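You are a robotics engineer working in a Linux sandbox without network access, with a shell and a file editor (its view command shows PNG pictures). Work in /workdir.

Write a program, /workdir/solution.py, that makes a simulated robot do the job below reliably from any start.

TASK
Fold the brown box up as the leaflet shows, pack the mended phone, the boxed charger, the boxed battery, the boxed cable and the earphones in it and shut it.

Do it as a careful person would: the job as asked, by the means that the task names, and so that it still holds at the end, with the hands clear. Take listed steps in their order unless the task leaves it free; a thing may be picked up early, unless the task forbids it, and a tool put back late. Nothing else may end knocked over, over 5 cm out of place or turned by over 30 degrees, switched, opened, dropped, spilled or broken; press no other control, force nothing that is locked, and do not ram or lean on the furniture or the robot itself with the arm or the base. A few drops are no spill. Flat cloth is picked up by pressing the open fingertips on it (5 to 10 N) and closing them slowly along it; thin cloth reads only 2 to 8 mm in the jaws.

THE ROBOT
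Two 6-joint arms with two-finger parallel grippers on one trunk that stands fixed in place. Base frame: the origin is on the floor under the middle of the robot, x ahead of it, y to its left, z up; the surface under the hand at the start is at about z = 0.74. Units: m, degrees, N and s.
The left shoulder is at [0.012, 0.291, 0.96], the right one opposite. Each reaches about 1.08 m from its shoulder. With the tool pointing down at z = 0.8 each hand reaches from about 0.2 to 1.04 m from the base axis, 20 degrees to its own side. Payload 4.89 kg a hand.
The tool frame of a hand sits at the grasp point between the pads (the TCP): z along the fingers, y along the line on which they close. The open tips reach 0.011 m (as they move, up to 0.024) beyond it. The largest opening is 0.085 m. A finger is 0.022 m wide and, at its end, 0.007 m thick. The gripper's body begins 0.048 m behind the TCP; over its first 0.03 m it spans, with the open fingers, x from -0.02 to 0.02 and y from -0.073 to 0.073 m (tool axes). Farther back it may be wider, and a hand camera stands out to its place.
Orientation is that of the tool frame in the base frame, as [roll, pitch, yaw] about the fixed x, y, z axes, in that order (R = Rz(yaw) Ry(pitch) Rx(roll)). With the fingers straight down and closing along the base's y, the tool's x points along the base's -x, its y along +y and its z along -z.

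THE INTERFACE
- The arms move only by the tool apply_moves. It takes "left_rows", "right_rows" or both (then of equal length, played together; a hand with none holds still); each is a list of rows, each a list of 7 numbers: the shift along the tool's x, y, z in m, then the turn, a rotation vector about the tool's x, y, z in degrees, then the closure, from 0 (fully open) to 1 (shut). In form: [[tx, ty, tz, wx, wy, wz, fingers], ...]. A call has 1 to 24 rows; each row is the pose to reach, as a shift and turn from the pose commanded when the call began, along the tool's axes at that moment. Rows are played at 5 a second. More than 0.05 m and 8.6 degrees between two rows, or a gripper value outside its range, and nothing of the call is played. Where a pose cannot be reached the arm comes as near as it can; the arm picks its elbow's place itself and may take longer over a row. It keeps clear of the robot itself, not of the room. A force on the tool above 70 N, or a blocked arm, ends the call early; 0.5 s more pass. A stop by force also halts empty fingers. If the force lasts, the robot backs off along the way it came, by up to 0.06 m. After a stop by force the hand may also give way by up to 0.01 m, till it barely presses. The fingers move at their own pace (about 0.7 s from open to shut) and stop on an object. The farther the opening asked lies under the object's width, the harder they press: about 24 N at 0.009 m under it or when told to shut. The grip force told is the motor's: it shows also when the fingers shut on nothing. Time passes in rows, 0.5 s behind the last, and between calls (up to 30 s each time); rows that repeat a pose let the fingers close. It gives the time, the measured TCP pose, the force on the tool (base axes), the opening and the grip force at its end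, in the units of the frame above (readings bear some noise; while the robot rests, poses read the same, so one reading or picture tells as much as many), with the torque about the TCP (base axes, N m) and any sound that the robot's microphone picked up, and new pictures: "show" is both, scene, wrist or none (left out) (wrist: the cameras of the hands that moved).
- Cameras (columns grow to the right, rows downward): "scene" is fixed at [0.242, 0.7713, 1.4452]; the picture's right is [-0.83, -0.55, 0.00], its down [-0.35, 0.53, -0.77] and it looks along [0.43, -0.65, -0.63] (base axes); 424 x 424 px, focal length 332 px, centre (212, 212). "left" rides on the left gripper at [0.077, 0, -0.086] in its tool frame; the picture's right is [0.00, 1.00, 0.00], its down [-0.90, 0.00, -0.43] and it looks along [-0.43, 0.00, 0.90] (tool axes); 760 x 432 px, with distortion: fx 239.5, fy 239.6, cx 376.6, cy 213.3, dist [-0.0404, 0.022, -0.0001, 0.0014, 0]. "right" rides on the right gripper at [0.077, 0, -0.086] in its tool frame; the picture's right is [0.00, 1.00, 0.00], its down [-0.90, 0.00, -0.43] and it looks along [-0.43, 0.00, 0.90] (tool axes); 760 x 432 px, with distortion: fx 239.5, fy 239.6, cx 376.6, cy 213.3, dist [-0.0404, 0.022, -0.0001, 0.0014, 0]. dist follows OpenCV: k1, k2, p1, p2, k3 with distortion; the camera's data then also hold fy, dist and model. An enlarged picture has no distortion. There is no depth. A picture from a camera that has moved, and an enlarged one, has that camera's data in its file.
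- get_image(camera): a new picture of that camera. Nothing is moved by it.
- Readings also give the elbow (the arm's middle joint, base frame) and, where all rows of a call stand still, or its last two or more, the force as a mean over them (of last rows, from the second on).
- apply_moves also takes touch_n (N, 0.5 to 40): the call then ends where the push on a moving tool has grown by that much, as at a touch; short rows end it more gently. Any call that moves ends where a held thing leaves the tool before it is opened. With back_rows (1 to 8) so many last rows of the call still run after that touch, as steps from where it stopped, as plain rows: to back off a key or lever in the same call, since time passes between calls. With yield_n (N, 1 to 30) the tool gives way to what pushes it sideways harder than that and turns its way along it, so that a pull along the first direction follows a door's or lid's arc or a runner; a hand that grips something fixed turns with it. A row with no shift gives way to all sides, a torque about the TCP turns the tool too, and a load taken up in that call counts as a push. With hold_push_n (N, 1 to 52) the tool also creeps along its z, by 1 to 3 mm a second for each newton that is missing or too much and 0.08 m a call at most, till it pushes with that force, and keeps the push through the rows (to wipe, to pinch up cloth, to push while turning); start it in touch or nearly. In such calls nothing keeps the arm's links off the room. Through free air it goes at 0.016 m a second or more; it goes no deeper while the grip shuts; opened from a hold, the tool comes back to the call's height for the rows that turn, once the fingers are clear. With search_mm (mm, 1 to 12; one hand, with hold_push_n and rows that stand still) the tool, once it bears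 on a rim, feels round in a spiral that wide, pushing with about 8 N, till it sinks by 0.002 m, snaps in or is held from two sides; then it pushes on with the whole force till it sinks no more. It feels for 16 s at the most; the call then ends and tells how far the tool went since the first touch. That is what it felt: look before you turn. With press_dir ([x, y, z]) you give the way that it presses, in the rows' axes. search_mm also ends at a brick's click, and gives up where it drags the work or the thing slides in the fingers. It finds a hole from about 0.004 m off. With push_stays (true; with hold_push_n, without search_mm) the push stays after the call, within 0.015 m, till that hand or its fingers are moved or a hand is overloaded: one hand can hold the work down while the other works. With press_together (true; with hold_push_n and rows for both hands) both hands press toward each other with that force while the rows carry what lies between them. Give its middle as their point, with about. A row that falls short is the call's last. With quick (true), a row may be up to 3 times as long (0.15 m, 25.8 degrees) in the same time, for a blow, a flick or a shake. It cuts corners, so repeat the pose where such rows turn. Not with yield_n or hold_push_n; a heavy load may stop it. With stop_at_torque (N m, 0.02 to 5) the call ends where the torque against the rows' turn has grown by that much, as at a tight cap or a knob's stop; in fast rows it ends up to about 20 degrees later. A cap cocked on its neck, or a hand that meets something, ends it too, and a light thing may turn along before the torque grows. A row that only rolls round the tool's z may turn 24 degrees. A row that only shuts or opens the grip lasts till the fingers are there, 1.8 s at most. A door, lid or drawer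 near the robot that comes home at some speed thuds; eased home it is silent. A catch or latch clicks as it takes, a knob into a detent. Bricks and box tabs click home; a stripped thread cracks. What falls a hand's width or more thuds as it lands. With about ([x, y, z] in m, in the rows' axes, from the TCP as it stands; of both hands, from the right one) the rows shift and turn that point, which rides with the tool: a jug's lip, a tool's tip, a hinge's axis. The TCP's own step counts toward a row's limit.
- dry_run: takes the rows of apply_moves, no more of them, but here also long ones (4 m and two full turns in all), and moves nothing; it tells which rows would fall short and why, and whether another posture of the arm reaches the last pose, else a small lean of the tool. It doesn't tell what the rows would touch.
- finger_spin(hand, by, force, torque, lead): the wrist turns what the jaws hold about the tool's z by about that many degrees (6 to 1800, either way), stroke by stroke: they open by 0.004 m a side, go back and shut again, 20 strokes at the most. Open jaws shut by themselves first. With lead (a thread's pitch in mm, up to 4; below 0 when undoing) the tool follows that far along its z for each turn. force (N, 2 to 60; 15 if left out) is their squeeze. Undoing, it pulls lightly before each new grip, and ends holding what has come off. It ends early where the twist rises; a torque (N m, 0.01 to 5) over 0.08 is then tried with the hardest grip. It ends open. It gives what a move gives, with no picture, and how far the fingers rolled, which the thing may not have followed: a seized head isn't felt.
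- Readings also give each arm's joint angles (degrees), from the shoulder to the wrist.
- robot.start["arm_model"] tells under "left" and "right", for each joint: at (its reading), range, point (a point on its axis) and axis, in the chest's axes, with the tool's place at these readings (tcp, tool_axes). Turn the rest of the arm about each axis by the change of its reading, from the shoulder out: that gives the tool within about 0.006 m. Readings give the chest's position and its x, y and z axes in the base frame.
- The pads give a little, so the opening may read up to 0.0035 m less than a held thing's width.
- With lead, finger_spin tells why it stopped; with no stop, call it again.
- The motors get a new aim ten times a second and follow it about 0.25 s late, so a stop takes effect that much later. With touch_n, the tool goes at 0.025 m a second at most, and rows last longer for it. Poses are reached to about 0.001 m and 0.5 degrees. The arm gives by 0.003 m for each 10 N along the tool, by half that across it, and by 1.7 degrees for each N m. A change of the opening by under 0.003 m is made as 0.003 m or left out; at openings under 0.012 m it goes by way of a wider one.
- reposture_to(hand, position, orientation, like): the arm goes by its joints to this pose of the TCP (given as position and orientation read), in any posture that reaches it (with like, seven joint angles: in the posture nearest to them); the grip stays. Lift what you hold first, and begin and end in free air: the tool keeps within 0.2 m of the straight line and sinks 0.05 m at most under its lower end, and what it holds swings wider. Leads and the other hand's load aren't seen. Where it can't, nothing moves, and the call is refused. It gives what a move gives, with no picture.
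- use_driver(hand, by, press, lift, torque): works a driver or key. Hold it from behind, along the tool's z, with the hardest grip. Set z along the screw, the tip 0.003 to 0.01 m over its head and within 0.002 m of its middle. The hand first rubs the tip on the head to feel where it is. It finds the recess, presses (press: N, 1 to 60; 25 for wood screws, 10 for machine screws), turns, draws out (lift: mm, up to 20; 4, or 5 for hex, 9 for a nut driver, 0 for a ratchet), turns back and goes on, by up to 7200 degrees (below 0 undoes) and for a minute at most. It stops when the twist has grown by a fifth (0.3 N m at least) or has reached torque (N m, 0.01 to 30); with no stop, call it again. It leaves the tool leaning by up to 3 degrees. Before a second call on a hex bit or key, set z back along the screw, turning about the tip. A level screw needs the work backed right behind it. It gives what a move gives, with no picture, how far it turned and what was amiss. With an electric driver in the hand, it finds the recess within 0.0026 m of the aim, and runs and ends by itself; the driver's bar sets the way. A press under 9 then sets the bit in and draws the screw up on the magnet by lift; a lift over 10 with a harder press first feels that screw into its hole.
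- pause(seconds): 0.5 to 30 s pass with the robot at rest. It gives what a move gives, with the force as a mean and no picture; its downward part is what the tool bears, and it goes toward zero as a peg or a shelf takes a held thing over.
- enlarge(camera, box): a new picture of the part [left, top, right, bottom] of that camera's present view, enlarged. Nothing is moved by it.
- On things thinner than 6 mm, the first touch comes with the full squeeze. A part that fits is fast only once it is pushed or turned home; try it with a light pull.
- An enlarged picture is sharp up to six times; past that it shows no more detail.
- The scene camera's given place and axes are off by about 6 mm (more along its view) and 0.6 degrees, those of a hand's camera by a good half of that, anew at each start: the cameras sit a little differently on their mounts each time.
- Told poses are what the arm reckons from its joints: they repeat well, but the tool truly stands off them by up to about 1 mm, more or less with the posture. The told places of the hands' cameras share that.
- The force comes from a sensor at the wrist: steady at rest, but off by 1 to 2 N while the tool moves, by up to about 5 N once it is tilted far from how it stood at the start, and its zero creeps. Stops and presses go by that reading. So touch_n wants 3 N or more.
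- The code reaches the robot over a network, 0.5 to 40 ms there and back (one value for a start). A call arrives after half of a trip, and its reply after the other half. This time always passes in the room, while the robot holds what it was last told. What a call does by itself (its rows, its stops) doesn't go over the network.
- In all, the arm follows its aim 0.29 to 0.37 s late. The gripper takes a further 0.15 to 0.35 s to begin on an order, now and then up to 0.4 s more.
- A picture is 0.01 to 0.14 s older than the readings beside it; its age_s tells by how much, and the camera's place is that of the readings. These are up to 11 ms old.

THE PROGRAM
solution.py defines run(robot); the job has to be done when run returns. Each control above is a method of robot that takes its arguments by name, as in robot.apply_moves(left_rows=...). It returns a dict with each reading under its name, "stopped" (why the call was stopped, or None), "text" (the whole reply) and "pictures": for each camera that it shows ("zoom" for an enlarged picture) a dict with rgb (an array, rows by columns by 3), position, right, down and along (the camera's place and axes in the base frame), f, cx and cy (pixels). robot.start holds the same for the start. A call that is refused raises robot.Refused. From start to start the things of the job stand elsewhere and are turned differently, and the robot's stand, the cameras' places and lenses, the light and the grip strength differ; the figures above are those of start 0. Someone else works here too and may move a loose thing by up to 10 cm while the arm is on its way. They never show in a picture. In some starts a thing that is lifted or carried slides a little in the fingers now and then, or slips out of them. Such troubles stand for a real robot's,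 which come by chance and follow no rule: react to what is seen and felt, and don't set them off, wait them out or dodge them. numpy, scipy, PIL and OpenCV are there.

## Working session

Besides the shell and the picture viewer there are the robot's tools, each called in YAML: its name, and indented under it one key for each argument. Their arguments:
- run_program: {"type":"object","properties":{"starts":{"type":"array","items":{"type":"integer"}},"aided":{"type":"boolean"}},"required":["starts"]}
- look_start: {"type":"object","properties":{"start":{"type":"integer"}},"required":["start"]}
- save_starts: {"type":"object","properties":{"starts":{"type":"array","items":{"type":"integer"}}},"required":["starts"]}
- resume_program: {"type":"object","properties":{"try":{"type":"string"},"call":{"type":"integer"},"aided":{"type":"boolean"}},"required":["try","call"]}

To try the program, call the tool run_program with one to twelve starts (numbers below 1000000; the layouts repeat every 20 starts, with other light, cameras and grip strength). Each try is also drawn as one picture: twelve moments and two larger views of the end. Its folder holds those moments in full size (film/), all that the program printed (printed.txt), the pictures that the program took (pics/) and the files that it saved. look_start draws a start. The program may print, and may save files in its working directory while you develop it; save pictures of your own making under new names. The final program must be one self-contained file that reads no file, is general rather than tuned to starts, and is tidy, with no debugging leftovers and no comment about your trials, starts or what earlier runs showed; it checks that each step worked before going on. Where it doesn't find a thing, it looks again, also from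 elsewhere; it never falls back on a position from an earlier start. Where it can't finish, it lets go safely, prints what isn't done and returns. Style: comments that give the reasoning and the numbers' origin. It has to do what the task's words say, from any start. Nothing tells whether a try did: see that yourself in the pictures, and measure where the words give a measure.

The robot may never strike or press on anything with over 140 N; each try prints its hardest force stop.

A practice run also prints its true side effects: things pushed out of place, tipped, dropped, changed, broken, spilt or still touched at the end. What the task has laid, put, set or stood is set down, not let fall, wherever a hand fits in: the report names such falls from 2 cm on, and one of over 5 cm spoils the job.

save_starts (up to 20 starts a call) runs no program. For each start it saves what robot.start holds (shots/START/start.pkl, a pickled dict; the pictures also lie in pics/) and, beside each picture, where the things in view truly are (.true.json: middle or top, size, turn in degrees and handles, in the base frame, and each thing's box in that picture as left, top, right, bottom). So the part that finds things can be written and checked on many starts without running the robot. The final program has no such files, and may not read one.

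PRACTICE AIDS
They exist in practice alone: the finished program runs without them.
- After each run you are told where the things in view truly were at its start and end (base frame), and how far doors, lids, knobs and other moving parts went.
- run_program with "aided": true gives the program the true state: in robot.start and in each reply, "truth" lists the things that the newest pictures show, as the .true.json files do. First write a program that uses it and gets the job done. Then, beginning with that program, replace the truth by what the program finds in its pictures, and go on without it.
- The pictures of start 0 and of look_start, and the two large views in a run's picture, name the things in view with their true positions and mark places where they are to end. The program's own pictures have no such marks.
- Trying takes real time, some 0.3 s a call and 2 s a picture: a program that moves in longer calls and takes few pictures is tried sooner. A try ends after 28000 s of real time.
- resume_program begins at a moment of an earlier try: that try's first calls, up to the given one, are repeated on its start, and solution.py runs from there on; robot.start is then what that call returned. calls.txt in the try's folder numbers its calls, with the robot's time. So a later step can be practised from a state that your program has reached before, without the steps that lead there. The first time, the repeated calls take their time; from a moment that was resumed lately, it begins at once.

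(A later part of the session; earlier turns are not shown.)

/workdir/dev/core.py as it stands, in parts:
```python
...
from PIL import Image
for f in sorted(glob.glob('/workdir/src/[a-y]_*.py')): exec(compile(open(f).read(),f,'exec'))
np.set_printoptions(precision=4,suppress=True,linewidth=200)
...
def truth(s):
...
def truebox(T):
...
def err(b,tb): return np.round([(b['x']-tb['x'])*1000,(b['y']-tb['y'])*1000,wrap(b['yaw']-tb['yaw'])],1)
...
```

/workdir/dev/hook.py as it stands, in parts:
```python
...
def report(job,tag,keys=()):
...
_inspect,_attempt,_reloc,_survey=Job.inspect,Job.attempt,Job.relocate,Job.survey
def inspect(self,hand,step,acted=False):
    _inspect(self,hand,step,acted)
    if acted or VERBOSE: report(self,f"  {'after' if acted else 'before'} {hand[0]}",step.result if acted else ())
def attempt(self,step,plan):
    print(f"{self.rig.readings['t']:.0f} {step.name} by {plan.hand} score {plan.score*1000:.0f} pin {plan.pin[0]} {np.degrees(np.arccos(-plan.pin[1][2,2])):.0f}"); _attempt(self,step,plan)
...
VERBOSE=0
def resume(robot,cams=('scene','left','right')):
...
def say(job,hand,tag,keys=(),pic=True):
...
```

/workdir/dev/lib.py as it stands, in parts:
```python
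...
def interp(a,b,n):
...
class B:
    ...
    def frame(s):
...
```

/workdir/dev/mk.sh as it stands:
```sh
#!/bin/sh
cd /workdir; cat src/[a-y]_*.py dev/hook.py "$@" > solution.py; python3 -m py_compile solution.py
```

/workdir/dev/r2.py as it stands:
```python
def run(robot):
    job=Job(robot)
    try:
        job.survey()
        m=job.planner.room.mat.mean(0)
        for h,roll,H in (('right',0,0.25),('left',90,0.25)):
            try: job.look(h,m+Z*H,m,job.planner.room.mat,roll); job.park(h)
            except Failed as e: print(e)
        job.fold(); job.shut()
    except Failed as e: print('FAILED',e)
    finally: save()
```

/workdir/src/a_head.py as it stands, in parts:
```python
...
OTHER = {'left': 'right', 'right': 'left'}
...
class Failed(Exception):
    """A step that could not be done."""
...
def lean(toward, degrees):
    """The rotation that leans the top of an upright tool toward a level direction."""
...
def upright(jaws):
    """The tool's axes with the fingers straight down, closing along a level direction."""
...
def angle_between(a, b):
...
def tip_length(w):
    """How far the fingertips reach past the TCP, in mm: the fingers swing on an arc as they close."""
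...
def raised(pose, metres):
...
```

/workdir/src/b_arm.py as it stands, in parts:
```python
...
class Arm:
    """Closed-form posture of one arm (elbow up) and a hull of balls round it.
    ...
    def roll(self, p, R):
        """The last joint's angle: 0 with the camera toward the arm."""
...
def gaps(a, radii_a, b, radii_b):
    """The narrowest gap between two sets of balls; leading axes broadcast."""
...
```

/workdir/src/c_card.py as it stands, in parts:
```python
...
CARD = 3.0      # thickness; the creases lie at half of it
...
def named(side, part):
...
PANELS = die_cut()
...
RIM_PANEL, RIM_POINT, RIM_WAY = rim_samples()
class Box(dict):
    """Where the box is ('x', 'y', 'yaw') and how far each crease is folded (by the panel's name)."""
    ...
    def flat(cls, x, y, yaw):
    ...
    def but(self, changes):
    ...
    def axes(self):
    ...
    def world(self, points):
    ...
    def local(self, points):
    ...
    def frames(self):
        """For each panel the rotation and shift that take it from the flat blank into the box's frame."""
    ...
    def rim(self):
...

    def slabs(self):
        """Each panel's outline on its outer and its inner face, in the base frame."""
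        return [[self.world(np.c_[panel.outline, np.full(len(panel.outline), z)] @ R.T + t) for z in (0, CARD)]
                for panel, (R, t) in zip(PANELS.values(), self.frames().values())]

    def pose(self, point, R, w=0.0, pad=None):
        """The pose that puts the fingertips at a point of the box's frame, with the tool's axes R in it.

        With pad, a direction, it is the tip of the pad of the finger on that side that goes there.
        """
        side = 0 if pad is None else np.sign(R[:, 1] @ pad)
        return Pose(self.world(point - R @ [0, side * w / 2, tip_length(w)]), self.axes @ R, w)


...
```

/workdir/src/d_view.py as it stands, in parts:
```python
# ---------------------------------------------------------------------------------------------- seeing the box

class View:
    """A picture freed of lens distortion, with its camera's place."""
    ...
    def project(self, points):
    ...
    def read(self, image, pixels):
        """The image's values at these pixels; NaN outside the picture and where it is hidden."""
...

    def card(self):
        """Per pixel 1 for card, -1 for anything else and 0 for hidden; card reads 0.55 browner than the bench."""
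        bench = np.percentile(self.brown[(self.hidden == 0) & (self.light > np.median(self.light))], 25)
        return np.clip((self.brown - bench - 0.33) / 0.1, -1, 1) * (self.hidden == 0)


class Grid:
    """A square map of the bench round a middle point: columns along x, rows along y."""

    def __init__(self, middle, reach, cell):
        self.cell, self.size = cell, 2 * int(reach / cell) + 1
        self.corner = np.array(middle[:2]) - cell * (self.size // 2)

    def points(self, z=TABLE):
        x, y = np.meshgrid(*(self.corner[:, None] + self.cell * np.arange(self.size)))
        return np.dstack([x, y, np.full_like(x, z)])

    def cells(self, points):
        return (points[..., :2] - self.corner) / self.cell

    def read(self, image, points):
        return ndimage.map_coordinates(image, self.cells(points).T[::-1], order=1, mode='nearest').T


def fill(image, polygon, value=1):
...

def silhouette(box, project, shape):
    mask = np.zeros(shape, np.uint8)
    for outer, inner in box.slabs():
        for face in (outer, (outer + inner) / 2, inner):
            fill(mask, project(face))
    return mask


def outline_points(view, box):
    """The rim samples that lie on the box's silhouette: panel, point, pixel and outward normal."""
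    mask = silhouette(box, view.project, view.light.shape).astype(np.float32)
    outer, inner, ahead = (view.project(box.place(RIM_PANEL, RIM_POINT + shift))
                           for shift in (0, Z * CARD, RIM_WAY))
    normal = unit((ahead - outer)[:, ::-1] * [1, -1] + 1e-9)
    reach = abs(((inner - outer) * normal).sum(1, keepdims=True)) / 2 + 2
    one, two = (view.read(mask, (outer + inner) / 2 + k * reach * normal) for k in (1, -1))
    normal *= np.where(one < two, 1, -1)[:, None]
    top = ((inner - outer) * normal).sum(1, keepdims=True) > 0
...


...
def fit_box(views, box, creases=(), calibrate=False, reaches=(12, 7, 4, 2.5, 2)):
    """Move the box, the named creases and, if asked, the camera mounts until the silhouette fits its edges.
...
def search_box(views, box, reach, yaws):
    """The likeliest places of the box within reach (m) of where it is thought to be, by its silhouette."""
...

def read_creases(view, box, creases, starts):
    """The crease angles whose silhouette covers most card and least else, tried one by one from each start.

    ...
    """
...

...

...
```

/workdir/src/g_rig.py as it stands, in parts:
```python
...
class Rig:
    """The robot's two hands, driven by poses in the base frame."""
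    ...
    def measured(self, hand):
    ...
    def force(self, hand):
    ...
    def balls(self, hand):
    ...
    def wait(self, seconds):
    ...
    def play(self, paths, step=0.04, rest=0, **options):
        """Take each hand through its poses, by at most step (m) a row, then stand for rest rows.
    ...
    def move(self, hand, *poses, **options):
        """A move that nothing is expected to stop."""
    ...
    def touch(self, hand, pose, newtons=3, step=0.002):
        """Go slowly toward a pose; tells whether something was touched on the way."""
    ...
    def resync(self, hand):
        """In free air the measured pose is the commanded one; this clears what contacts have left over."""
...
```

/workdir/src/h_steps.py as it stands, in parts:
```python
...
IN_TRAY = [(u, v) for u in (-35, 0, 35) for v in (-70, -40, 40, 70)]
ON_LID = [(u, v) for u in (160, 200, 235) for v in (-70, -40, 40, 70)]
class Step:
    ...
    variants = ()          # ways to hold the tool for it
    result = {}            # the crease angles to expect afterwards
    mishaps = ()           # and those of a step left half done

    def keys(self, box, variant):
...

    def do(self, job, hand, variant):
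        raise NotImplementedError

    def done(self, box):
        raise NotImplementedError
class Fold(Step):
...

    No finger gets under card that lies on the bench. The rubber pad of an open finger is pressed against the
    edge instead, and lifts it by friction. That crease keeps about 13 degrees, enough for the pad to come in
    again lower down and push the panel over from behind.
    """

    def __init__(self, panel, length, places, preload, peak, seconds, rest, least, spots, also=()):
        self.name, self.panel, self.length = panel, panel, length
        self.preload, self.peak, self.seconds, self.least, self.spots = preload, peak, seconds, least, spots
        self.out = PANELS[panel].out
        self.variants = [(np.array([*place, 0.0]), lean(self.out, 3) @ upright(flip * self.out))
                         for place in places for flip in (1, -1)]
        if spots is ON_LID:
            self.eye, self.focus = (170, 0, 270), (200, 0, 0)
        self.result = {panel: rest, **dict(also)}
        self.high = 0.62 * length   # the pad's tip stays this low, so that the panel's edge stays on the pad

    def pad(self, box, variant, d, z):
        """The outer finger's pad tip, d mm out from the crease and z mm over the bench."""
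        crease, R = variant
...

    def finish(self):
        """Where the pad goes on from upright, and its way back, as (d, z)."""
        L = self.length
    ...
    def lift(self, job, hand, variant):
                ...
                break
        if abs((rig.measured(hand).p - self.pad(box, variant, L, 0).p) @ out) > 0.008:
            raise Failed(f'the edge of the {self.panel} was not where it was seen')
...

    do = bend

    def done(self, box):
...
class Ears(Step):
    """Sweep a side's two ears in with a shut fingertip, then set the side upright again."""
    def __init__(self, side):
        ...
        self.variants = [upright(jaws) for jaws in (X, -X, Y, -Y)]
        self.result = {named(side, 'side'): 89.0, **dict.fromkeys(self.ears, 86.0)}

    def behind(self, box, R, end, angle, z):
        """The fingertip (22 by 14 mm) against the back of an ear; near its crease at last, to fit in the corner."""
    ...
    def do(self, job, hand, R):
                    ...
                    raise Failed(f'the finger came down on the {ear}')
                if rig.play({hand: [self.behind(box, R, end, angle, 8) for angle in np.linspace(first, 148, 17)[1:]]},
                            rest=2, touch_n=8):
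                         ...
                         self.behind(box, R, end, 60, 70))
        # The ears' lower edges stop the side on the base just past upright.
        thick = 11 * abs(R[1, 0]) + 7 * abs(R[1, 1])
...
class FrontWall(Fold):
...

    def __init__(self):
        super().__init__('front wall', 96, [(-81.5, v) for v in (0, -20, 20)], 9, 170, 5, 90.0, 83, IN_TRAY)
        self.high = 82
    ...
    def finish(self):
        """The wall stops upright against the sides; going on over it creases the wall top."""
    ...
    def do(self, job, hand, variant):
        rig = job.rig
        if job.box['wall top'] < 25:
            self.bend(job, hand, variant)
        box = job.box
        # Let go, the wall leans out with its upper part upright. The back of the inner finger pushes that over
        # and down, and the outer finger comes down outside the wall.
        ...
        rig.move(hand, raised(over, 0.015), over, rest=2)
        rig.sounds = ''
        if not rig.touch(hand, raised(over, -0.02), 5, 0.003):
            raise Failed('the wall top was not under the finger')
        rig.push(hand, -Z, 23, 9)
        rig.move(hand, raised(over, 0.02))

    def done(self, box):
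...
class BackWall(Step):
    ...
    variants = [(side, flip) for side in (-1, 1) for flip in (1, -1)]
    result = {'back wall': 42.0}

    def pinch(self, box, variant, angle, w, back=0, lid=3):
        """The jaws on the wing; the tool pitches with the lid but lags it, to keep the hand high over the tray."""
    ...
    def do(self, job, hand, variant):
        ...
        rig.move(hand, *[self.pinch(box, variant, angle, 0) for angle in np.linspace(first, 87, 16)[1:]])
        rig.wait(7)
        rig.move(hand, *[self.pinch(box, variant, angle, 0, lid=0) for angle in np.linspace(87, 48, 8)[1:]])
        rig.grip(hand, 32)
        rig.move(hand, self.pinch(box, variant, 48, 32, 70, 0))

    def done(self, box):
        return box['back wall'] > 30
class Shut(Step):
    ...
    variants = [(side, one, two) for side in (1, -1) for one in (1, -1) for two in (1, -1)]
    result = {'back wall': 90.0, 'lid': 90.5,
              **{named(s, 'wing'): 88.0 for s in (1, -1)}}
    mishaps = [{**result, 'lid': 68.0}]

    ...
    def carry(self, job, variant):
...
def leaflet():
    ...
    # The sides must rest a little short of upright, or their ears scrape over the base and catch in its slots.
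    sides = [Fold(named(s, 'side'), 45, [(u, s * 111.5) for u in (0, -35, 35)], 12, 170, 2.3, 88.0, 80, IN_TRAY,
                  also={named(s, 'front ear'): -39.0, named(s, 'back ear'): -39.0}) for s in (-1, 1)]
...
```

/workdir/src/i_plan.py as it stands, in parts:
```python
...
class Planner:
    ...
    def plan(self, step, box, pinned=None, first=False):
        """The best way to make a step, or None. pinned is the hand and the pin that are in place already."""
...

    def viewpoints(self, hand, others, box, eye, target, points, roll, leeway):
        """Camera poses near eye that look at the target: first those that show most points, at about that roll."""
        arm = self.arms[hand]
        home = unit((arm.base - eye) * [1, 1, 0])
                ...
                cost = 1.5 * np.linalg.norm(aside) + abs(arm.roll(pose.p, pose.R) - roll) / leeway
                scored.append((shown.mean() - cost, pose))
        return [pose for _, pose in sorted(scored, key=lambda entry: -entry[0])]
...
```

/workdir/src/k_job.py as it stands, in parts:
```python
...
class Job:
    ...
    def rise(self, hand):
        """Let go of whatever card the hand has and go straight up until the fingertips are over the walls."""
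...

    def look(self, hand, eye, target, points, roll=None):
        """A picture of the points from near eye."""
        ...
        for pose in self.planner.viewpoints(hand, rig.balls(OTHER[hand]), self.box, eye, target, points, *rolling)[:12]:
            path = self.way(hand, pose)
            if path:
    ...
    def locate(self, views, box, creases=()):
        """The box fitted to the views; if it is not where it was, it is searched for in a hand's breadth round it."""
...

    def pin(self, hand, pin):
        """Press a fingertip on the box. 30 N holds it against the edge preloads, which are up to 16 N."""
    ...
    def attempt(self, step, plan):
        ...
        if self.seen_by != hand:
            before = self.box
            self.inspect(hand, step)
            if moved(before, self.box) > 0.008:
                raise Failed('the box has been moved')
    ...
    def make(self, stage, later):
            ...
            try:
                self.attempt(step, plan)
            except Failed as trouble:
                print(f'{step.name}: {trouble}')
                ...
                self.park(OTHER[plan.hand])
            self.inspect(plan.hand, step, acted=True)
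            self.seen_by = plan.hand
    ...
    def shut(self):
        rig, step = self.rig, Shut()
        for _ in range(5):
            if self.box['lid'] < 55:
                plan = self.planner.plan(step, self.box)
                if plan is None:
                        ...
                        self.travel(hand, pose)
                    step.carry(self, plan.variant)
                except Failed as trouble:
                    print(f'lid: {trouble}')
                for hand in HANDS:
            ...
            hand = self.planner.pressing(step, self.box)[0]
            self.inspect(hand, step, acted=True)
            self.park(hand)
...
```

```bash
cd /workdir; cat > dev/x1.py <<'E'
def run(robot):
    job=resume(robot); rig=job.rig; st=Ears(1); h='left'; R=job.box.axes.T@rig.at[h].R
    R=min(st.variants,key=lambda v:angle_between(v,R)); K=['left side','left front ear']; print(R.round(1).tolist())
    say(job,h,'start',K)
    for a in (-45,-30,-15,0,15,30,45,55,65,75,85,100,120,148):
        s=rig.play({h:[st.behind(job.box,R,-1,a,8)]},0.005,touch_n=25); say(job,h,f'{a} {bool(s)}',K)
        print('     gap',(1000*gaps(rig.balls('left'),Arm.RADII,rig.balls('right'),Arm.RADII)).round(0),rig.force('right').round(0))
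E
dev/mk.sh dev/x1.py
```

```text
(no output)
```

resume_program:
  try: "049_start0"
  call: 106
  aided: true

```text
start 0: the program ran to its end; ended at 285 s after 32 calls; force stops 0; side effects: parcel is still touched; parcel left front ear is still touched; picture: runs/054_start0/film.png
truly, at the start (base frame, m): brown box middle [0.643, 0.075, 0.741], turned -108.0 degrees; mended phone middle [0.765, -0.308, 0.754], turned 103.0 degrees; brown box inside top [0.645, 0.075, 0.743], turned -108.0 degrees; boxed charger middle [0.681, -0.349, 0.758], turned 96.0 degrees; boxed battery middle [0.662, -0.245, 0.754], turned 105.0 degrees; boxed cable middle [0.593, -0.365, 0.755], turned 102.0 degrees; earphones middle [0.574, -0.262, 0.755], turned 94.0 degrees; brown box front wall middle [0.544, 0.108, 0.741], turned to -0.0 degrees (shut 90.0, open 0.0); brown box wall top middle [0.52, 0.116, 0.741], turned to -0.0 degrees (shut 90.0, open 0.0); brown box inner wall middle [0.495, 0.124, 0.741], turned to -0.0 degrees (shut 90.0, open 0.0); brown box right front ear middle [0.5, -0.019, 0.741], turned to -0.0 degrees (shut 90.0, open 0.0); brown box left front ear middle [0.584, 0.236, 0.741], turned to -0.0 degrees (shut 90.0, open 0.0); brown box right side middle [0.601, -0.052, 0.741], turned to 0.0 degrees (shut 90.0, open 0.0); brown box left side middle [0.685, 0.203, 0.741], turned to 0.0 degrees (shut 90.0, open 0.0); brown box back wall middle [0.742, 0.043, 0.741], turned to -0.0 degrees (shut 90.0, open 0.0); brown box right back ear middle [0.7, -0.084, 0.741], turned to 0.0 degrees (shut 90.0, open 0.0)
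truly, at the end (base frame, m): brown box middle [0.646, 0.077, 0.741], turned -108.0 degrees; brown box inside top [0.648, 0.076, 0.743], turned -108.0 degrees; brown box left front ear middle [0.625, 0.186, 0.765], turned to 145.0 degrees (shut 90.0, open 0.0); brown box right side middle [0.611, -0.029, 0.764], turned to 88.5 degrees (shut 90.0, open 0.0); brown box left side middle [0.682, 0.185, 0.764], turned to 84.8 degrees (shut 90.0, open 0.0); brown box right back ear middle [0.694, -0.03, 0.765], turned to 87.0 degrees (shut 90.0, open 0.0); brown box right front ear middle [0.543, 0.023, 0.765], turned to 85.7 degrees (shut 90.0, open 0.0); brown box front wall middle [0.547, 0.11, 0.742], turned to 0.0 degrees (shut 90.0, open 0.0); brown box wall top middle [0.523, 0.118, 0.742], turned to -0.0 degrees (shut 90.0, open 0.0); brown box back wall middle [0.745, 0.044, 0.742], turned to 0.0 degrees (shut 90.0, open 0.0); brown box inner wall middle [0.499, 0.126, 0.742], turned to -0.0 degrees (shut 90.0, open 0.0); brown box left back ear middle [0.78, 0.168, 0.762], turned to -36.7 degrees (shut 90.0, open 0.0); brown box lid middle [0.839, 0.013, 0.742], turned to -0.0 degrees (shut 90.0, open 0.0); brown box right lid wing middle [0.802, -0.106, 0.742], turned to 0.0 degrees (shut 90.0, open 0.0); brown box left lid wing middle [0.881, 0.129, 0.742], turned to 0.0 degrees (shut 90.0, open 0.0); brown box lid flap middle [0.929, -0.017, 0.742], turned to 0.0 degrees (shut 90.0, open 0.0)
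truly, parts that move: brown box front wall turns from 90 (shut) to 0 (open) degrees: -0 at the start, -0 to -0 on the way, 0 at the end; brown box wall top turns from 90 (shut) to 0 (open) degrees: -0 at the start, -0 to -0 on the way, -0 at the end; brown box inner wall turns from 90 (shut) to 0 (open) degrees: -0 at the start, -0 to -0 on the way, -0 at the end; brown box right front ear turns from 90 (shut) to 0 (open) degrees: -0 at the start, -74.7 to 145.8 on the way, 85.7 at the end; brown box left front ear turns from 90 (shut) to 0 (open) degrees: -0 at the start, -73.4 to 145 on the way, 145 at the end; brown box right side turns from 90 (shut) to 0 (open) degrees: 0 at the start, 0 to 159.7 on the way, 88.5 at the end; brown box left side turns from 90 (shut) to 0 (open) degrees: 0 at the start, 0 to 159.3 on the way, 84.8 at the end; brown box back wall turns from 90 (shut) to 0 (open) degrees: -0 at the start, -0 to 0.1 on the way, 0 at the end
[[0.0, -1.0, -0.0], [-1.0, -0.0, -0.0], [0.0, -0.0, -1.0]]
start tip [-84.2 152.8  10.1] F [-0.7  0.1  0. ] w0.0 ls=87.4 lfe=-36.6
-45 False tip [-99.6 152.9   7.9] F [ 0.4 -0.1  0.2] w0.0 ls=87.4 lfe=-36.6
     gap 123.0 [-6. -5. 30.]
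-30 False tip [-108.9  146.6    7.6] F [-0.3 -0.2 -0.2] w0.0 ls=87.4 lfe=-29.5
     gap 121.0 [-5. -5. 30.]
-15 False tip [-116.9  136.8    7.7] F [-0.2 -0.2 -0.3] w0.0 ls=87.4 lfe=-14.3
     gap 117.0 [-5. -5. 30.]
0 False tip [-122.3  124.8    7.6] F [-0.2  0.3 -0.1] w0.0 ls=87.4 lfe=1.7
     gap 111.0 [-5. -4. 30.]
15 False tip [-124.1  114.3    7.8] F [-0.2  0.7  0.3] w0.0 ls=87.4 lfe=15.8
     gap 104.0 [-5. -4. 30.]
30 False tip [-123.5  102.7    7.7] F [-0.8  0.7 -0.4] w0.0 ls=88.5 lfe=30.1
     gap 95.0 [-5. -4. 30.]
45 False tip [-118.    93.2    7.4] F [-0.9  1.  -0.5] w0.0 ls=90.1 lfe=45.9
     gap 84.0 [-5. -4. 30.]
55 False tip [-111.8   88.     7.9] F [-1.2  0.  -0.3] w0.0 ls=90.6 lfe=58.4
     gap 77.0 [-5. -4. 30.]
65 False tip [-105.4   84.1    8.1] F [-1.2  0.3 -0.2] w0.0 ls=91.1 lfe=70.0
     gap 70.0 [-5. -4. 30.]
75 False tip [-98.   81.    7.7] F [-1.5  0.7  0.3] w0.0 ls=91.4 lfe=82.1
     gap 63.0 [-5. -3. 29.]
85 False tip [-91.   79.4   7.8] F [-1.2  1.   0.4] w0.0 ls=91.8 lfe=94.7
     gap 58.0 [-4. -4. 29.]
100 False tip [-83.5  80.5   7.6] F [-1.7 -0.4  0.3] w0.0 ls=90.8 lfe=112.4
     gap 54.0 [-4. -4. 29.]
120 False tip [-76.1  81.3   7.4] F [-1.2  0.2  0.3] w0.0 ls=89.3 lfe=126.0
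     gap 51.0 [-5. -4. 30.]
148 False tip [-62.9  84.7   8. ] F [-0.9 -1.1  0.1] w0.0 ls=84.8 lfe=145.0
     gap 46.0 [-4. -4. 30.]
```

```bash
cd /workdir; python3 - <<'E'
import re
def sub(f,a,b):
    s=open(f).read(); assert s.count(a)==1,(f,a[:60],s.count(a)); open(f,'w').write(s.replace(a,b))
def between(f,a,b,new):
    s=open(f).read(); i=s.index(a); j=s.index(b,i); open(f,'w').write(s[:i]+new+s[j:])
f='src/d_view.py'
between(f,"    def card(self):","\n\nclass Grid",'''    def card(self, box=None):
        """Per pixel 1 for card, -1 for anything else and 0 for hidden.

        Card reads 0.34 browner than the bench, and the floor lies half way between. Once the box is found
        it gives the card's own reading; before that the bench has to, though the bluer wall may mislead.
        """
        seen = self.hidden == 0
        inside = seen & (silhouette(box, self.project, seen.shape) > 0) if box else np.zeros_like(seen)
        if inside.sum() > 2000:
            level = np.percentile(self.brown[inside], 40) - 0.11
        else:
            level = np.percentile(self.brown[seen & (self.light > np.median(self.light))], 25) + 0.27
        return np.clip((self.brown - level) / 0.06, -1, 1) * seen
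''')
between(f,"def read_creases(","\n\n# ------",'''def read_creases(views, box, creases, starts):
    """The crease angles whose silhouette covers most card and least else, tried one by one from each start.

    An ear that is folded in stands on card and adds nothing to the silhouette; it is known by the dark flutes
    of its cut edge. Where the pictures do not tell, the box's present angles stand.
    """
    ears = np.isin(RIM_PANEL, [k for k, name in enumerate(PANELS) if name in creases and 'ear' in name])
    tops = ears & (abs(RIM_POINT[:, 1]) > 144) & (abs(RIM_POINT[:, 0]) > 86)
    cues = []
    for view in views:
        card = view.card(box).astype(np.float32)
        dark = 1 - view.light / cv2.morphologyEx(view.light, cv2.MORPH_CLOSE, np.ones((7, 7), np.uint8))
        flutes = cv2.GaussianBlur(np.clip(dark - 0.07, 0, 0.25), (0, 0), 1.3)
        cues.append((view, card, flutes * (cv2.dilate(card, np.ones((5, 5), np.uint8)) > 0)))

    def score(guess):
        slabs, edges = guess.slabs(), guess.place(RIM_PANEL[tops], RIM_POINT[tops] + Z * CARD / 2)
        total = -3 * sum(min(abs(guess[name] - box[name]), 20) for name in creases)
        for view, card, flutes in cues:
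            total += cv2.mean(card, paint(slabs, view.project, card.shape)[0])[0] * 0
        return total

    found = []
    for start in starts:
        guess = box.but(start)
        for name in creases:
            angles = [guess[name], *(range(-60, 115, 3) if 'ear' in name else range(0, 115, 5))]
            guess = max((guess.but({name: angle}) for angle in angles), key=score)
        found.append(guess)
    return max(found, key=score)
''')
sub(f,'''        slabs, edges = guess.slabs(), guess.place(RIM_PANEL[tops], RIM_POINT[tops] + Z * CARD / 2)
''','''        edges = guess.place(RIM_PANEL[tops], RIM_POINT[tops] + Z * CARD / 2)
''')
sub(f,'''            total += cv2.mean(card, paint(slabs, view.project, card.shape)[0])[0] * 0
''','''            total += cv2.sumElems(card * silhouette(guess, view.project, card.shape))[0]
            total += 400 * np.nansum(view.read(flutes, view.project(edges)))
''')
between(f,"def silhouette(","\n\ndef outline_points",'''def silhouette(box, project, shape):
    mask = np.zeros(shape, np.uint8)
    slabs = box.slabs()
    for faces in np.split(project(np.concatenate(slabs, 1)), np.cumsum([slab.shape[1] for slab in slabs])[:-1], 1):
        for face in faces:
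            fill(mask, face)
    return mask
''')
f='src/c_card.py'
between(f,"    def slabs(self):","    def pose(",'''    def slabs(self):
        """Each panel's outline on its outer face, its middle plane and its inner face, in the base frame."""
        origin, axes = self.world([0, 0, 0]), self.axes / 1000
        return [origin + (panel.outline @ R[:, :2].T + t + np.outer([0, CARD / 2, CARD], R[:, 2])[:, None]) @ axes.T
                for panel, (R, t) in zip(PANELS.values(), self.frames().values())]

''')
f='src/h_steps.py'
sub(f,'''    result = {}            # the crease angles to expect afterwards
    mishaps = ()           # and those of a step left half done
''','''    creases = ()           # the creases that it works on
    result = {}            # the crease angles to expect afterwards
    mishaps = ()           # and those of a step left half done
''')
between(f,"    No finger gets under card","    def pad(",'''    No finger gets under card that lies on the bench. The rubber pad of an open finger is pressed against the
    edge instead, and lifts it by friction. The crease keeps about 19 degrees of that, enough for the pad to come
    in again lower down and push the panel over from behind.
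    """
    first_rest = 19.0

    def __init__(self, panel, length, places, preload, peak, seconds, rest, least, spots, also=()):
        self.name, self.panel, self.length, self.lever = panel, panel, length, length
        self.preload, self.peak, self.seconds, self.least, self.spots = preload, peak, seconds, least, spots
        self.out = PANELS[panel].out
        self.variants = [(np.array([*place, 0.0]), lean(self.out, 3) @ upright(flip * self.out))
                         for place in places for flip in (1, -1)]
        if spots is ON_LID:
            self.eye, self.focus = (170, 0, 270), (200, 0, 0)
        self.creases, self.result = [panel, *also], {panel: rest, **dict(also)}
        self.high = 0.62 * length   # the pad's tip stays this low, so that the panel's edge stays on the pad

''')
between(f,"        if abs((rig.measured(hand).p - self.pad(box, variant, L, 0).p)","    do = bend",'''        if abs((rig.measured(hand).p - self.pad(box, variant, L - 3, 0).p) @ out) > 0.008:
            raise Failed(f'the edge of the {self.panel} was not where it was seen')
        # Hands and fingers give by 0.35 mm/N, so a circle that much inside the edge's own keeps the preload.
        start, radius = rig.at[hand], self.lever - 0.35 * self.preload
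        arc = [start._replace(p=start.p + (Z * (radius * np.sin(a) + 1.5 * (1 - np.cos(a)))
                                           - out * (radius * (1 - np.cos(a)) + 1.5 * np.sin(a))) / 1000)
               for a in np.radians(np.linspace(0, 48, 21)[1:])]
        rig.move(hand, *arc)
        rig.move(hand, self.pad(box, variant, L + 9, 0.7 * self.lever), step=0.008)
        rig.resync(hand)

    def bend(self, job, hand, variant):
        rig, box, L = job.rig, job.box, self.length
        angle, shift = box[self.panel], 0.0
        if angle < 9:
            self.lift(job, hand, variant)
            angle = self.first_rest
        low = max(3.5, min(L * np.sin(np.radians(angle)) - 14, self.high - 8))
        rig.move(hand, self.pad(box, variant, L + 9, low), rest=2)
        free = rig.force(hand)
        if angle < 25:
            # A panel this flat is stiff against a level push, so a touch tells just where its edge is.
            if not rig.touch(hand, self.pad(box, variant, L - 16, low)):
                job.box = box.but({self.panel: 0.0})
                raise Failed(f'the {self.panel} did not come up')
            edge = self.pad(box, variant, L * np.cos(np.radians(angle)) + 0.4, low)
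            shift = np.clip(1000 * (rig.measured(hand).p - edge.p) @ box.axes @ self.out, -5, 2)
            print('   shift', 1000 * (rig.measured(hand).p - edge.p) @ box.axes @ self.out)
        way = []
        for a in np.radians(np.arange(min(angle, 80), 81, 6)):
            z = low + L * (np.sin(a) - np.sin(np.radians(angle))) - 3 * np.sin(a)
            way.append((L * np.cos(a) + 1.5 * np.sin(a) - 1.5, np.clip(z, low, self.high)))
        over, back = self.finish()
        rig.move(hand, *[self.pad(box, variant, d + shift, z) for d, z in way + over], step=0.008, rest=1)
        rig.wait(self.seconds)
        held = np.linalg.norm(rig.force(hand) - free)
        print('   held', held)
        rig.move(hand, *[self.pad(box, variant, d + shift, z) for d, z in back], step=0.012)
        # A crease bent that far pushes back with 4 N or more.
        if held < 2:
            raise Failed(f'the {self.panel} slipped off the finger')

''')
sub(f,"    do = bend\n",'''    def do(self, job, hand, variant):
        self.bend(job, hand, variant)
        job.box = job.box.but(self.result)
''')
sub(f,"        self.result = {named(side, 'side'): 89.0, **dict.fromkeys(self.ears, 86.0)}\n","        self.result = {named(side, 'side'): 89.0, **dict.fromkeys(self.ears, 86.0)}\n        self.creases = list(self.result)\n")
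between(f,"                if rig.play({hand: [self.behind(box, R, end, angle, 8) for angle in np.linspace(first","        # The ears' lower edges",'''                # The finger climbs as it goes, which lifts the ear's corner over the crease and the slot.
                sweep = [self.behind(box, R, end, angle, np.interp(angle, [35, 110], [8, 14]))
                         for angle in np.linspace(first, 148, 17)[1:]]
                if rig.play({hand: sweep}, rest=2, touch_n=8):
                    raise Failed(f'the {ear} caught on something')
                rig.wait(6)
                rig.move(hand, *[self.behind(box, R, end, angle, 14) for angle in np.linspace(148, 60, 6)[1:]],
                         self.behind(box, R, end, 60, 70))
                job.box = job.box.but({ear: self.result[ear]})
''')
between(f,"    def __init__(self):\n        super().__init__('front wall'","    def finish(self):\n        \"\"\"The wall stops",'''    first_rest = 10.0

    def __init__(self):
        super().__init__('front wall', 96, [(-81.5, v) for v in (0, -20, 20)], 16, 170, 5, 90.0, 83, IN_TRAY)
        # Under the preload it is the two creases of the wall top that give, so the edge is lifted about them.
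        self.high, self.lever = 82, 50
        self.creases = ['front wall', 'wall top', 'inner wall']
        self.result = {**dict.fromkeys(self.creases, 90.0),
                       **{named(s, part): 90.0 for s in (1, -1) for part in ('side', 'front ear')}}
        self.mishaps = [dict(zip(self.creases, angles)) for angles in ((52.0, 41.0, 4.0), (52.0, 55.0, 60.0))]

''')
sub(f,'''        if job.box['wall top'] < 25:
            self.bend(job, hand, variant)
        box = job.box
''','''        if job.box['front wall'] < 35:
            self.bend(job, hand, variant)
            job.box = job.box.but(self.mishaps[0])
        box, rig.sounds = job.box, ''
''')
sub(f,"        rig.sounds = ''\n        if not rig.touch(hand, raised(over","        if not rig.touch(hand, raised(over")
sub(f,"        rig.move(hand, raised(over, 0.02))\n","        print('   heard', rig.sounds, box.local(rig.measured(hand).p)[2] - tip_length(0))\n        rig.move(hand, raised(over, 0.02))\n        job.box = box.but(self.result)\n")
sub(f,"    result = {'back wall': 42.0}\n","    creases, result = ['back wall'], {'back wall': 42.0}\n")
sub(f,"        rig.move(hand, self.pinch(box, variant, 48, 32, 70, 0))\n","        rig.move(hand, self.pinch(box, variant, 48, 32, 70, 0))\n        job.box = box.but(self.result)\n")
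sub(f,"""    result = {'back wall': 90.0, 'lid': 90.5,
              **{named(s, 'wing'): 88.0 for s in (1, -1)}}
""","""    creases = ['back wall', 'lid', 'left wing', 'right wing']
    result = {'back wall': 90.0, 'lid': 90.5, 'flap': 92.0,
              **{named(s, part): 90.0 for s in (1, -1) for part in ('wing', 'back ear')}}
""")
sub(f,"for u in (0, -35, 35)], 12, 170","for u in (0, -35, 35)], 13, 170")
f='src/i_plan.py'
sub(f,"def viewpoints(self, hand, others, box, eye, target, points, roll, leeway):","def viewpoints(self, hand, others, box, eye, target, points, roll, leeway, taken=()):")
sub(f,'''        """Camera poses near eye that look at the target: first those that show most points, at about that roll."""
''','''        """Camera poses near eye that look at the target: first those that show most points, at about that roll,
        and that lie 0.1 m or more from the places already taken.
        """
''')
sub(f,"                scored.append((shown.mean() - cost, pose))","                cost += sum(10 * max(0, 0.1 - np.linalg.norm(lens - place)) for place in taken)\n                scored.append((shown.mean() - cost, pose))")
f='src/k_job.py'
between(f,"    def look(self, hand","            path = self.way(hand, pose)",'''    def look(self, hand, eye, target, points, roll=None, views=()):
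        """A picture of the points from near eye, but not from where the given views were taken."""
        rig = self.rig
        rolling = (rig.arms[hand].roll(*rig.at[hand][:2]), 1500) if roll is None else (roll, 150)
        for pose in self.planner.viewpoints(hand, rig.balls(OTHER[hand]), self.box, eye, target, points, *rolling,
                                            [view.place[0] for view in views])[:12]:
''')
between(f,"    def inspect(self","    def pin(self",'''    def inspect(self, hand, step, before=None):
        """Look where the box lies. After a try at the step, with the box as it was before, read its creases too.

        One silhouette fits a panel at more than one angle, so the creases take two viewpoints.
        """
        creases = step.creases if before else []
        wanted = np.isin(RIM_PANEL, [list(PANELS).index(name) for name in step.creases])
        points = np.vstack([self.box.rim()[::4], self.box.rim()[wanted], self.box.but(step.result).rim()[wanted]])
        for up in (0, 70, 150):
            views, box = [], self.box
            for aside in ([-60, -40], [60, 40]) if before else ([-up, 0],):
                views.append(self.look(hand, box.world(np.add(step.eye, [*aside, up])), box.world(step.focus),
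                                       points, views=views))
            box, share = self.locate(views, box, creases)
            if before:
                starts = [{name: state[name] for name in creases}
                          for state in (self.box, before, step.result, *step.mishaps)]
                box, share = self.locate(views, read_creases(views, box.but(starts[0]), creases, starts), creases)
            if share > 0.6:
                self.box = box
                return
        raise Failed('the box is not to be seen')

''')
sub(f,"            try:\n                self.attempt(step, plan)","            before = self.box\n            try:\n                self.attempt(step, plan)")
sub(f,"self.inspect(plan.hand, step, acted=True)","self.inspect(plan.hand, step, before)")
sub(f,"        for _ in range(5):\n            if self.box['lid'] < 55:","        for _ in range(5):\n            before = self.box\n            if self.box['lid'] < 55:")
sub(f,"self.inspect(hand, step, acted=True)","self.inspect(hand, step, before)")
sub(f,"                    step.carry(self, plan.variant)\n","                    step.carry(self, plan.variant)\n                    self.box = self.box.but(step.mishaps[0])\n")
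sub(f,"                rig.wait(7)\n                self.rise(hand)\n","                rig.wait(7)\n                self.rise(hand)\n                self.box = self.box.but(step.result)\n")
f='dev/hook.py'
between(f,"def inspect(self,hand","def attempt(",'''def inspect(self,hand,step,before=None):
    _inspect(self,hand,step,before)
    if before or VERBOSE: report(self,f"  {'after' if before else 'before'} {hand[0]}",step.creases if before else ())
''')
E
cat > dev/t15.py <<'E'
exec(open('/workdir/dev/core.py').read())
for s in range(20):
    S=start(s)
    class Rb: start=S
    rig=Rig(Rb); tb=truebox(truth(s)); V=[rig.view(c,p) for c,p in S['pictures'].items()]
    g=search_box(V,Box.flat(0.6,0,0),0.6,range(0,360,5)); b,_=max((fit_box(V,x) for x in g),key=lambda f:f[1]); b,sh=fit_box(V,b,calibrate=True)
    print(s,err(g[0],tb),err(b,tb),round(sh,2))
E
python3 dev/t15.py; dev/mk.sh dev/r2.py
```

```text
0 [ 4.8  0.8 -1.7] [ 5.6 -2.3  0. ] 0.95
1 [-3.2 -3.  -0.6] [-0.4  1.3 -0.1] 0.93
2 [-3.2 -4.8 -2.3] [-2.8 -0.2  0. ] 0.98
3 [0.4 4.2 0.3] [-2.7 -1.3  0.2] 0.91
4 [ 1.  -4.  -0.6] [ 1.6 -4.4 -0.2] 0.98
5 [ 3.8 -3.   1.2] [ 6.3 -2.3 -0.2] 0.91
6 [-6.6 -7.  -0.9] [ 0.1 -1.  -0.2] 0.98
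7 [-6.4 -7.8  2.6] [-1.4 -4.6 -0.2] 0.87
8 [-1.6  2.4 -1.8] [ 1.  -0.3  0. ] 0.85
9 [ 3.  -1.2 -1.3] [ 1.2  1.5 -0.1] 0.97
10 [-2.4  4.8 -2.5] [ 8.4 -3.9 -0.2] 0.98
11 [-4.4 -5.8  0.9] [ 2.5 -3.8 -0.2] 0.97
12 [-2.8 -2.4 -2.5] [-3.1 -3.7 -0.4] 0.88
13 [-9.1 -4.9  0.7] [ 0.8 -3.3  0.1] 0.99
14 [-2.2 -2.4  2.4] [ 0.8 -2.2 -0. ] 0.85
15 [-5.2 -4.6  1.6] [1.3 1.4 0.2] 0.91
16 [ 2.  -9.8  1.1] [1.3 0.6 0.1] 0.99
17 [ 1.  -4.2 -0.5] [-0.4 -0.9  0.2] 0.93
18 [ 1.4 -4.9 -0.6] [ 0.7 -3.   0.2] 0.88
19 [-3.4  6.6 -0.3] [ 3.2  4.4 -0.1] 0.99Traceback (most recent call last):
  File "<stdin>", line 21, in <module>
  File "<stdin>", line 5, in between
ValueError: substring not found
```

```bash
cd /workdir; cat > dev/ed.py <<'E'
def sub(f,a,b):
    s=open(f).read()
    if s.count(a)!=1: print('!! SUB',f,repr(a[:70]),s.count(a)); return
    open(f,'w').write(s.replace(a,b))
def between(f,a,b,new):
    s=open(f).read(); i=s.find(a); j=len(s) if b is None else s.find(b,i)
    if i<0 or j<0: print('!! BETWEEN',f,repr(a[:70]),i,j); return
    open(f,'w').write(s[:i]+new+s[j:])
A,B,C,D,E,F,G,H,I,J,K=['/workdir/src/'+n+'.py' for n in 'a_head b_arm c_card d_view e_room f_things g_rig h_steps i_plan j_x k_job'.split()]
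E
python3 - <<'E'
exec(open('/workdir/dev/ed.py').read())
between(D,"def read_creases(",None,'''def read_creases(views, box, creases, starts):
    """The crease angles whose silhouette covers most card and least else, tried one by one from each start.

    An ear that is folded in stands on card and adds nothing to the silhouette; it is known by the dark flutes
    of its cut edge. Where the pictures do not tell, the box's present angles stand.
    """
    ears = np.isin(RIM_PANEL, [k for k, name in enumerate(PANELS) if name in creases and 'ear' in name])
    tops = ears & (abs(RIM_POINT[:, 1]) > 144) & (abs(RIM_POINT[:, 0]) > 86)
    cues = []
    for view in views:
        card = view.card(box).astype(np.float32)
        dark = 1 - view.light / cv2.morphologyEx(view.light, cv2.MORPH_CLOSE, np.ones((7, 7), np.uint8))
        flutes = cv2.GaussianBlur(np.clip(dark - 0.07, 0, 0.25), (0, 0), 1.3)
        cues.append((view, card, flutes * (cv2.dilate(card, np.ones((5, 5), np.uint8)) > 0)))

    def score(guess):
        edges = guess.place(RIM_PANEL[tops], RIM_POINT[tops] + Z * CARD / 2)
        total = -3 * sum(min(abs(guess[name] - box[name]), 20) for name in creases)
        for view, card, flutes in cues:
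            total += cv2.sumElems(card * silhouette(guess, view.project, card.shape))[0]
            total += 400 * np.nansum(view.read(flutes, view.project(edges)))
        return total

    found = []
    for start in starts:
        guess = box.but(start)
        for name in creases:
            angles = [guess[name], *(range(-60, 115, 3) if 'ear' in name else range(0, 115, 5))]
            guess = max((guess.but({name: angle}) for angle in angles), key=score)
        found.append(guess)
    return max(found, key=score)


''')
between(D,"def silhouette(","\n\ndef outline_points",'''def silhouette(box, project, shape):
    mask = np.zeros(shape, np.uint8)
    slabs = box.slabs()
    for faces in np.split(project(np.concatenate(slabs, 1)), np.cumsum([slab.shape[1] for slab in slabs])[:-1], 1):
        for face in faces:
            fill(mask, face)
    return mask
''')
between(C,"    def slabs(self):","    def pose(",'''    def slabs(self):
        """Each panel's outline on its outer face, its middle plane and its inner face, in the base frame."""
        origin, axes = self.world([0, 0, 0]), self.axes / 1000
        return [origin + (panel.outline @ R[:, :2].T + t + np.outer([0, CARD / 2, CARD], R[:, 2])[:, None]) @ axes.T
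                for panel, (R, t) in zip(PANELS.values(), self.frames().values())]

''')
f=H
sub(f,'''    result = {}            # the crease angles to expect afterwards
    mishaps = ()           # and those of a step left half done
''','''    creases = ()           # the creases that it works on
    result = {}            # the crease angles to expect afterwards
    mishaps = ()           # and those of a step left half done
''')
between(f,"    No finger gets under card","    def pad(",'''    No finger gets under card that lies on the bench. The rubber pad of an open finger is pressed against the
    edge instead, and lifts it by friction. The crease keeps about 19 degrees of that, enough for the pad to come
    in again lower down and push the panel over from behind.
    """
    first_rest = 19.0

    def __init__(self, panel, length, places, preload, peak, seconds, rest, least, spots, also=()):
        self.name, self.panel, self.length, self.lever = panel, panel, length, length
        self.preload, self.peak, self.seconds, self.least, self.spots = preload, peak, seconds, least, spots
        self.out = PANELS[panel].out
        self.variants = [(np.array([*place, 0.0]), lean(self.out, 3) @ upright(flip * self.out))
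                         for place in places for flip in (1, -1)]
        if spots is ON_LID:
            self.eye, self.focus = (170, 0, 270), (200, 0, 0)
        self.creases, self.result = [panel, *also], {panel: rest, **dict(also)}
        self.high = 0.62 * length   # the pad's tip stays this low, so that the panel's edge stays on the pad

''')
between(f,"        if abs((rig.measured(hand).p - self.pad(box, variant, L, 0).p)","    do = bend",'''        if abs((rig.measured(hand).p - self.pad(box, variant, L - 3, 0).p) @ out) > 0.008:
            raise Failed(f'the edge of the {self.panel} was not where it was seen')
        # Hands and fingers give by 0.35 mm/N, so a circle that much inside the edge's own keeps the preload.
        start, radius = rig.at[hand], self.lever - 0.35 * self.preload
        arc = [start._replace(p=start.p + (Z * (radius * np.sin(a) + 1.5 * (1 - np.cos(a)))
                                           - out * (radius * (1 - np.cos(a)) + 1.5 * np.sin(a))) / 1000)
               for a in np.radians(np.linspace(0, 48, 21)[1:])]
        rig.move(hand, *arc)
        rig.move(hand, self.pad(box, variant, L + 9, 0.7 * self.lever), step=0.008)
        rig.resync(hand)

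    def bend(self, job, hand, variant):
        rig, box, L = job.rig, job.box, self.length
        angle, shift = box[self.panel], 0.0
        if angle < 9:
            self.lift(job, hand, variant)
            angle = self.first_rest
        low = max(3.5, min(L * np.sin(np.radians(angle)) - 14, self.high - 8))
        rig.move(hand, self.pad(box, variant, L + 9, low), rest=2)
        free = rig.force(hand)
        if angle < 25:
            # A panel this flat is stiff against a level push, so a touch tells just where its edge is.
            if not rig.touch(hand, self.pad(box, variant, L - 16, low)):
                job.box = box.but({self.panel: 0.0})
                raise Failed(f'the {self.panel} did not come up')
            edge = self.pad(box, variant, L * np.cos(np.radians(angle)) + 0.4, low)
            shift = np.clip(1000 * (rig.measured(hand).p - edge.p) @ box.axes @ self.out, -5, 2)
            print('   shift', 1000 * (rig.measured(hand).p - edge.p) @ box.axes @ self.out)
        way = []
        for a in np.radians(np.arange(min(angle, 80), 81, 6)):
            z = low + L * (np.sin(a) - np.sin(np.radians(angle))) - 3 * np.sin(a)
            way.append((L * np.cos(a) + 1.5 * np.sin(a) - 1.5, np.clip(z, low, self.high)))
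        over, back = self.finish()
        rig.move(hand, *[self.pad(box, variant, d + shift, z) for d, z in way + over], step=0.008, rest=1)
        rig.wait(self.seconds)
        held = np.linalg.norm(rig.force(hand) - free)
        print('   held', held)
        rig.move(hand, *[self.pad(box, variant, d + shift, z) for d, z in back], step=0.012)
        # A crease bent that far pushes back with 4 N or more.
        if held < 2:
            raise Failed(f'the {self.panel} slipped off the finger')

''')
sub(f,"    do = bend\n",'''    def do(self, job, hand, variant):
        self.bend(job, hand, variant)
        job.box = job.box.but(self.result)
''')
sub(f,"        self.result = {named(side, 'side'): 89.0, **dict.fromkeys(self.ears, 86.0)}\n","        self.result = {named(side, 'side'): 89.0, **dict.fromkeys(self.ears, 86.0)}\n        self.creases = list(self.result)\n")
between(f,"                if rig.play({hand: [self.behind(box, R, end, angle, 8) for angle in np.linspace(first","        # The ears' lower edges",'''                # The finger climbs as it goes, which lifts the ear's corner over the crease and the slot.
                sweep = [self.behind(box, R, end, angle, np.interp(angle, [35, 110], [8, 14]))
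                         for angle in np.linspace(first, 148, 17)[1:]]
                if rig.play({hand: sweep}, rest=2, touch_n=8):
                    raise Failed(f'the {ear} caught on something')
                rig.wait(6)
                rig.move(hand, *[self.behind(box, R, end, angle, 14) for angle in np.linspace(148, 60, 6)[1:]],
                         self.behind(box, R, end, 60, 70))
                job.box = job.box.but({ear: self.result[ear]})
''')
between(f,"    def __init__(self):\n        super().__init__('front wall'","    def finish(self):\n        \"\"\"The wall stops",'''    first_rest = 10.0

    def __init__(self):
        super().__init__('front wall', 96, [(-81.5, v) for v in (0, -20, 20)], 16, 170, 5, 90.0, 83, IN_TRAY)
        # Under the preload it is the two creases of the wall top that give, so the edge is lifted about them.
        self.high, self.lever = 82, 50
        self.creases = ['front wall', 'wall top', 'inner wall']
        self.result = {**dict.fromkeys(self.creases, 90.0),
                       **{named(s, part): 90.0 for s in (1, -1) for part in ('side', 'front ear')}}
        self.mishaps = [dict(zip(self.creases, angles)) for angles in ((52.0, 41.0, 4.0), (52.0, 55.0, 60.0))]

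''')
sub(f,'''        if job.box['wall top'] < 25:
            self.bend(job, hand, variant)
        box = job.box
''','''        if job.box['front wall'] < 35:
            self.bend(job, hand, variant)
            job.box = job.box.but(self.mishaps[0])
        box, rig.sounds = job.box, ''
''')
sub(f,"        rig.sounds = ''\n        if not rig.touch(hand, raised(over","        if not rig.touch(hand, raised(over")
sub(f,"        rig.move(hand, raised(over, 0.02))\n","        print('   heard', rig.sounds, box.local(rig.measured(hand).p)[2] - tip_length(0))\n        rig.move(hand, raised(over, 0.02))\n        job.box = box.but(self.result)\n")
sub(f,"    result = {'back wall': 42.0}\n","    creases, result = ['back wall'], {'back wall': 42.0}\n")
sub(f,"        rig.move(hand, self.pinch(box, variant, 48, 32, 70, 0))\n","        rig.move(hand, self.pinch(box, variant, 48, 32, 70, 0))\n        job.box = box.but(self.result)\n")
sub(f,"""    result = {'back wall': 90.0, 'lid': 90.5,
              **{named(s, 'wing'): 88.0 for s in (1, -1)}}
""","""    creases = ['back wall', 'lid', 'left wing', 'right wing']
    result = {'back wall': 90.0, 'lid': 90.5, 'flap': 92.0,
              **{named(s, part): 90.0 for s in (1, -1) for part in ('wing', 'back ear')}}
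""")
sub(f,"for u in (0, -35, 35)], 12, 170","for u in (0, -35, 35)], 13, 170")
f=I
sub(f,"def viewpoints(self, hand, others, box, eye, target, points, roll, leeway):","def viewpoints(self, hand, others, box, eye, target, points, roll, leeway, taken=()):")
sub(f,'''        """Camera poses near eye that look at the target: first those that show most points, at about that roll."""
''','''        """Camera poses near eye that look at the target: first those that show most points, at about that roll,
        and that lie 0.1 m or more from the places already taken.
        """
''')
sub(f,"                scored.append((shown.mean() - cost, pose))","                cost += sum(10 * max(0, 0.1 - np.linalg.norm(lens - place)) for place in taken)\n                scored.append((shown.mean() - cost, pose))")
f=K
between(f,"    def look(self, hand","            path = self.way(hand, pose)",'''    def look(self, hand, eye, target, points, roll=None, views=()):
        """A picture of the points from near eye, but not from where the given views were taken."""
        rig = self.rig
        rolling = (rig.arms[hand].roll(*rig.at[hand][:2]), 1500) if roll is None else (roll, 150)
        for pose in self.planner.viewpoints(hand, rig.balls(OTHER[hand]), self.box, eye, target, points, *rolling,
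                                            [view.place[0] for view in views])[:12]:
''')
between(f,"    def inspect(self","    def pin(self",'''    def inspect(self, hand, step, before=None):
        """Look where the box lies. After a try at the step, with the box as it was before, read its creases too.

        One silhouette fits a panel at more than one angle, so the creases take two viewpoints.
        """
        creases = step.creases if before else []
        wanted = np.isin(RIM_PANEL, [list(PANELS).index(name) for name in step.creases])
        points = np.vstack([self.box.rim()[::4], self.box.rim()[wanted], self.box.but(step.result).rim()[wanted]])
        for up in (0, 70, 150):
            views, box = [], self.box
            for aside in ([-60, -40], [60, 40]) if before else ([-up, 0],):
                views.append(self.look(hand, box.world(np.add(step.eye, [*aside, up])), box.world(step.focus),
                                       points, views=views))
            box, share = self.locate(views, box, creases)
            if before:
                starts = [{name: state[name] for name in creases}
                          for state in (self.box, before, step.result, *step.mishaps)]
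                box, share = self.locate(views, read_creases(views, box.but(starts[0]), creases, starts), creases)
            if share > 0.6:
                self.box = box
                return
        raise Failed('the box is not to be seen')

''')
sub(f,"            try:\n                self.attempt(step, plan)","            before = self.box\n            try:\n                self.attempt(step, plan)")
sub(f,"self.inspect(plan.hand, step, acted=True)","self.inspect(plan.hand, step, before)")
sub(f,"        for _ in range(5):\n            if self.box['lid'] < 55:","        for _ in range(5):\n            before = self.box\n            if self.box['lid'] < 55:")
sub(f,"self.inspect(hand, step, acted=True)","self.inspect(hand, step, before)")
sub(f,"                    step.carry(self, plan.variant)\n","                    step.carry(self, plan.variant)\n                    self.box = self.box.but(step.mishaps[0])\n")
sub(f,"                rig.wait(7)\n                self.rise(hand)\n","                rig.wait(7)\n                self.rise(hand)\n                self.box = self.box.but(step.result)\n")
between('/workdir/dev/hook.py',"def inspect(self,hand","def attempt(",'''def inspect(self,hand,step,before=None):
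    _inspect(self,hand,step,before)
    if before or VERBOSE: report(self,f"  {'after' if before else 'before'} {hand[0]}",step.creases if before else ())
''')
E
dev/mk.sh dev/r2.py; python3 dev/t15.py | head -3
```

```text
Traceback (most recent call last):
  File "/workdir/dev/t15.py", line 6, in <module>
    g=search_box(V,Box.flat(0.6,0,0),0.6,range(0,360,5)); b,_=max((fit_box(V,x) for x in g),key=lambda f:f[1]); b,sh=fit_box(V,b,calibrate=True)
  File "/workdir/src/d_view.py", line 200, in search_box
    inside = silhouette(box.but({'yaw': yaw}), lambda p: patch.cells(
  File "/workdir/src/d_view.py", line 108, in silhouette
    for faces in np.split(project(np.concatenate(slabs, 1)), np.cumsum([slab.shape[1] for slab in slabs])[:-1], 1):
                          ~~~~~~~^^^^^^^^^^^^^^^^^^^^^^^^^^
  File "/workdir/src/d_view.py", line 201, in <lambda>
    eye + (p - eye) * (TABLE - eye[2]) / (p[:, 2:] - eye[2])), (patch.size, patch.size))
          ~~~~~~~~~~~~~~~~~~~~~~~~~~~~~^~~~~~~~~~~~~~~~~~~~~
ValueError: operands could not be broadcast together with shapes (3,78,3) (3,76,3) 
```

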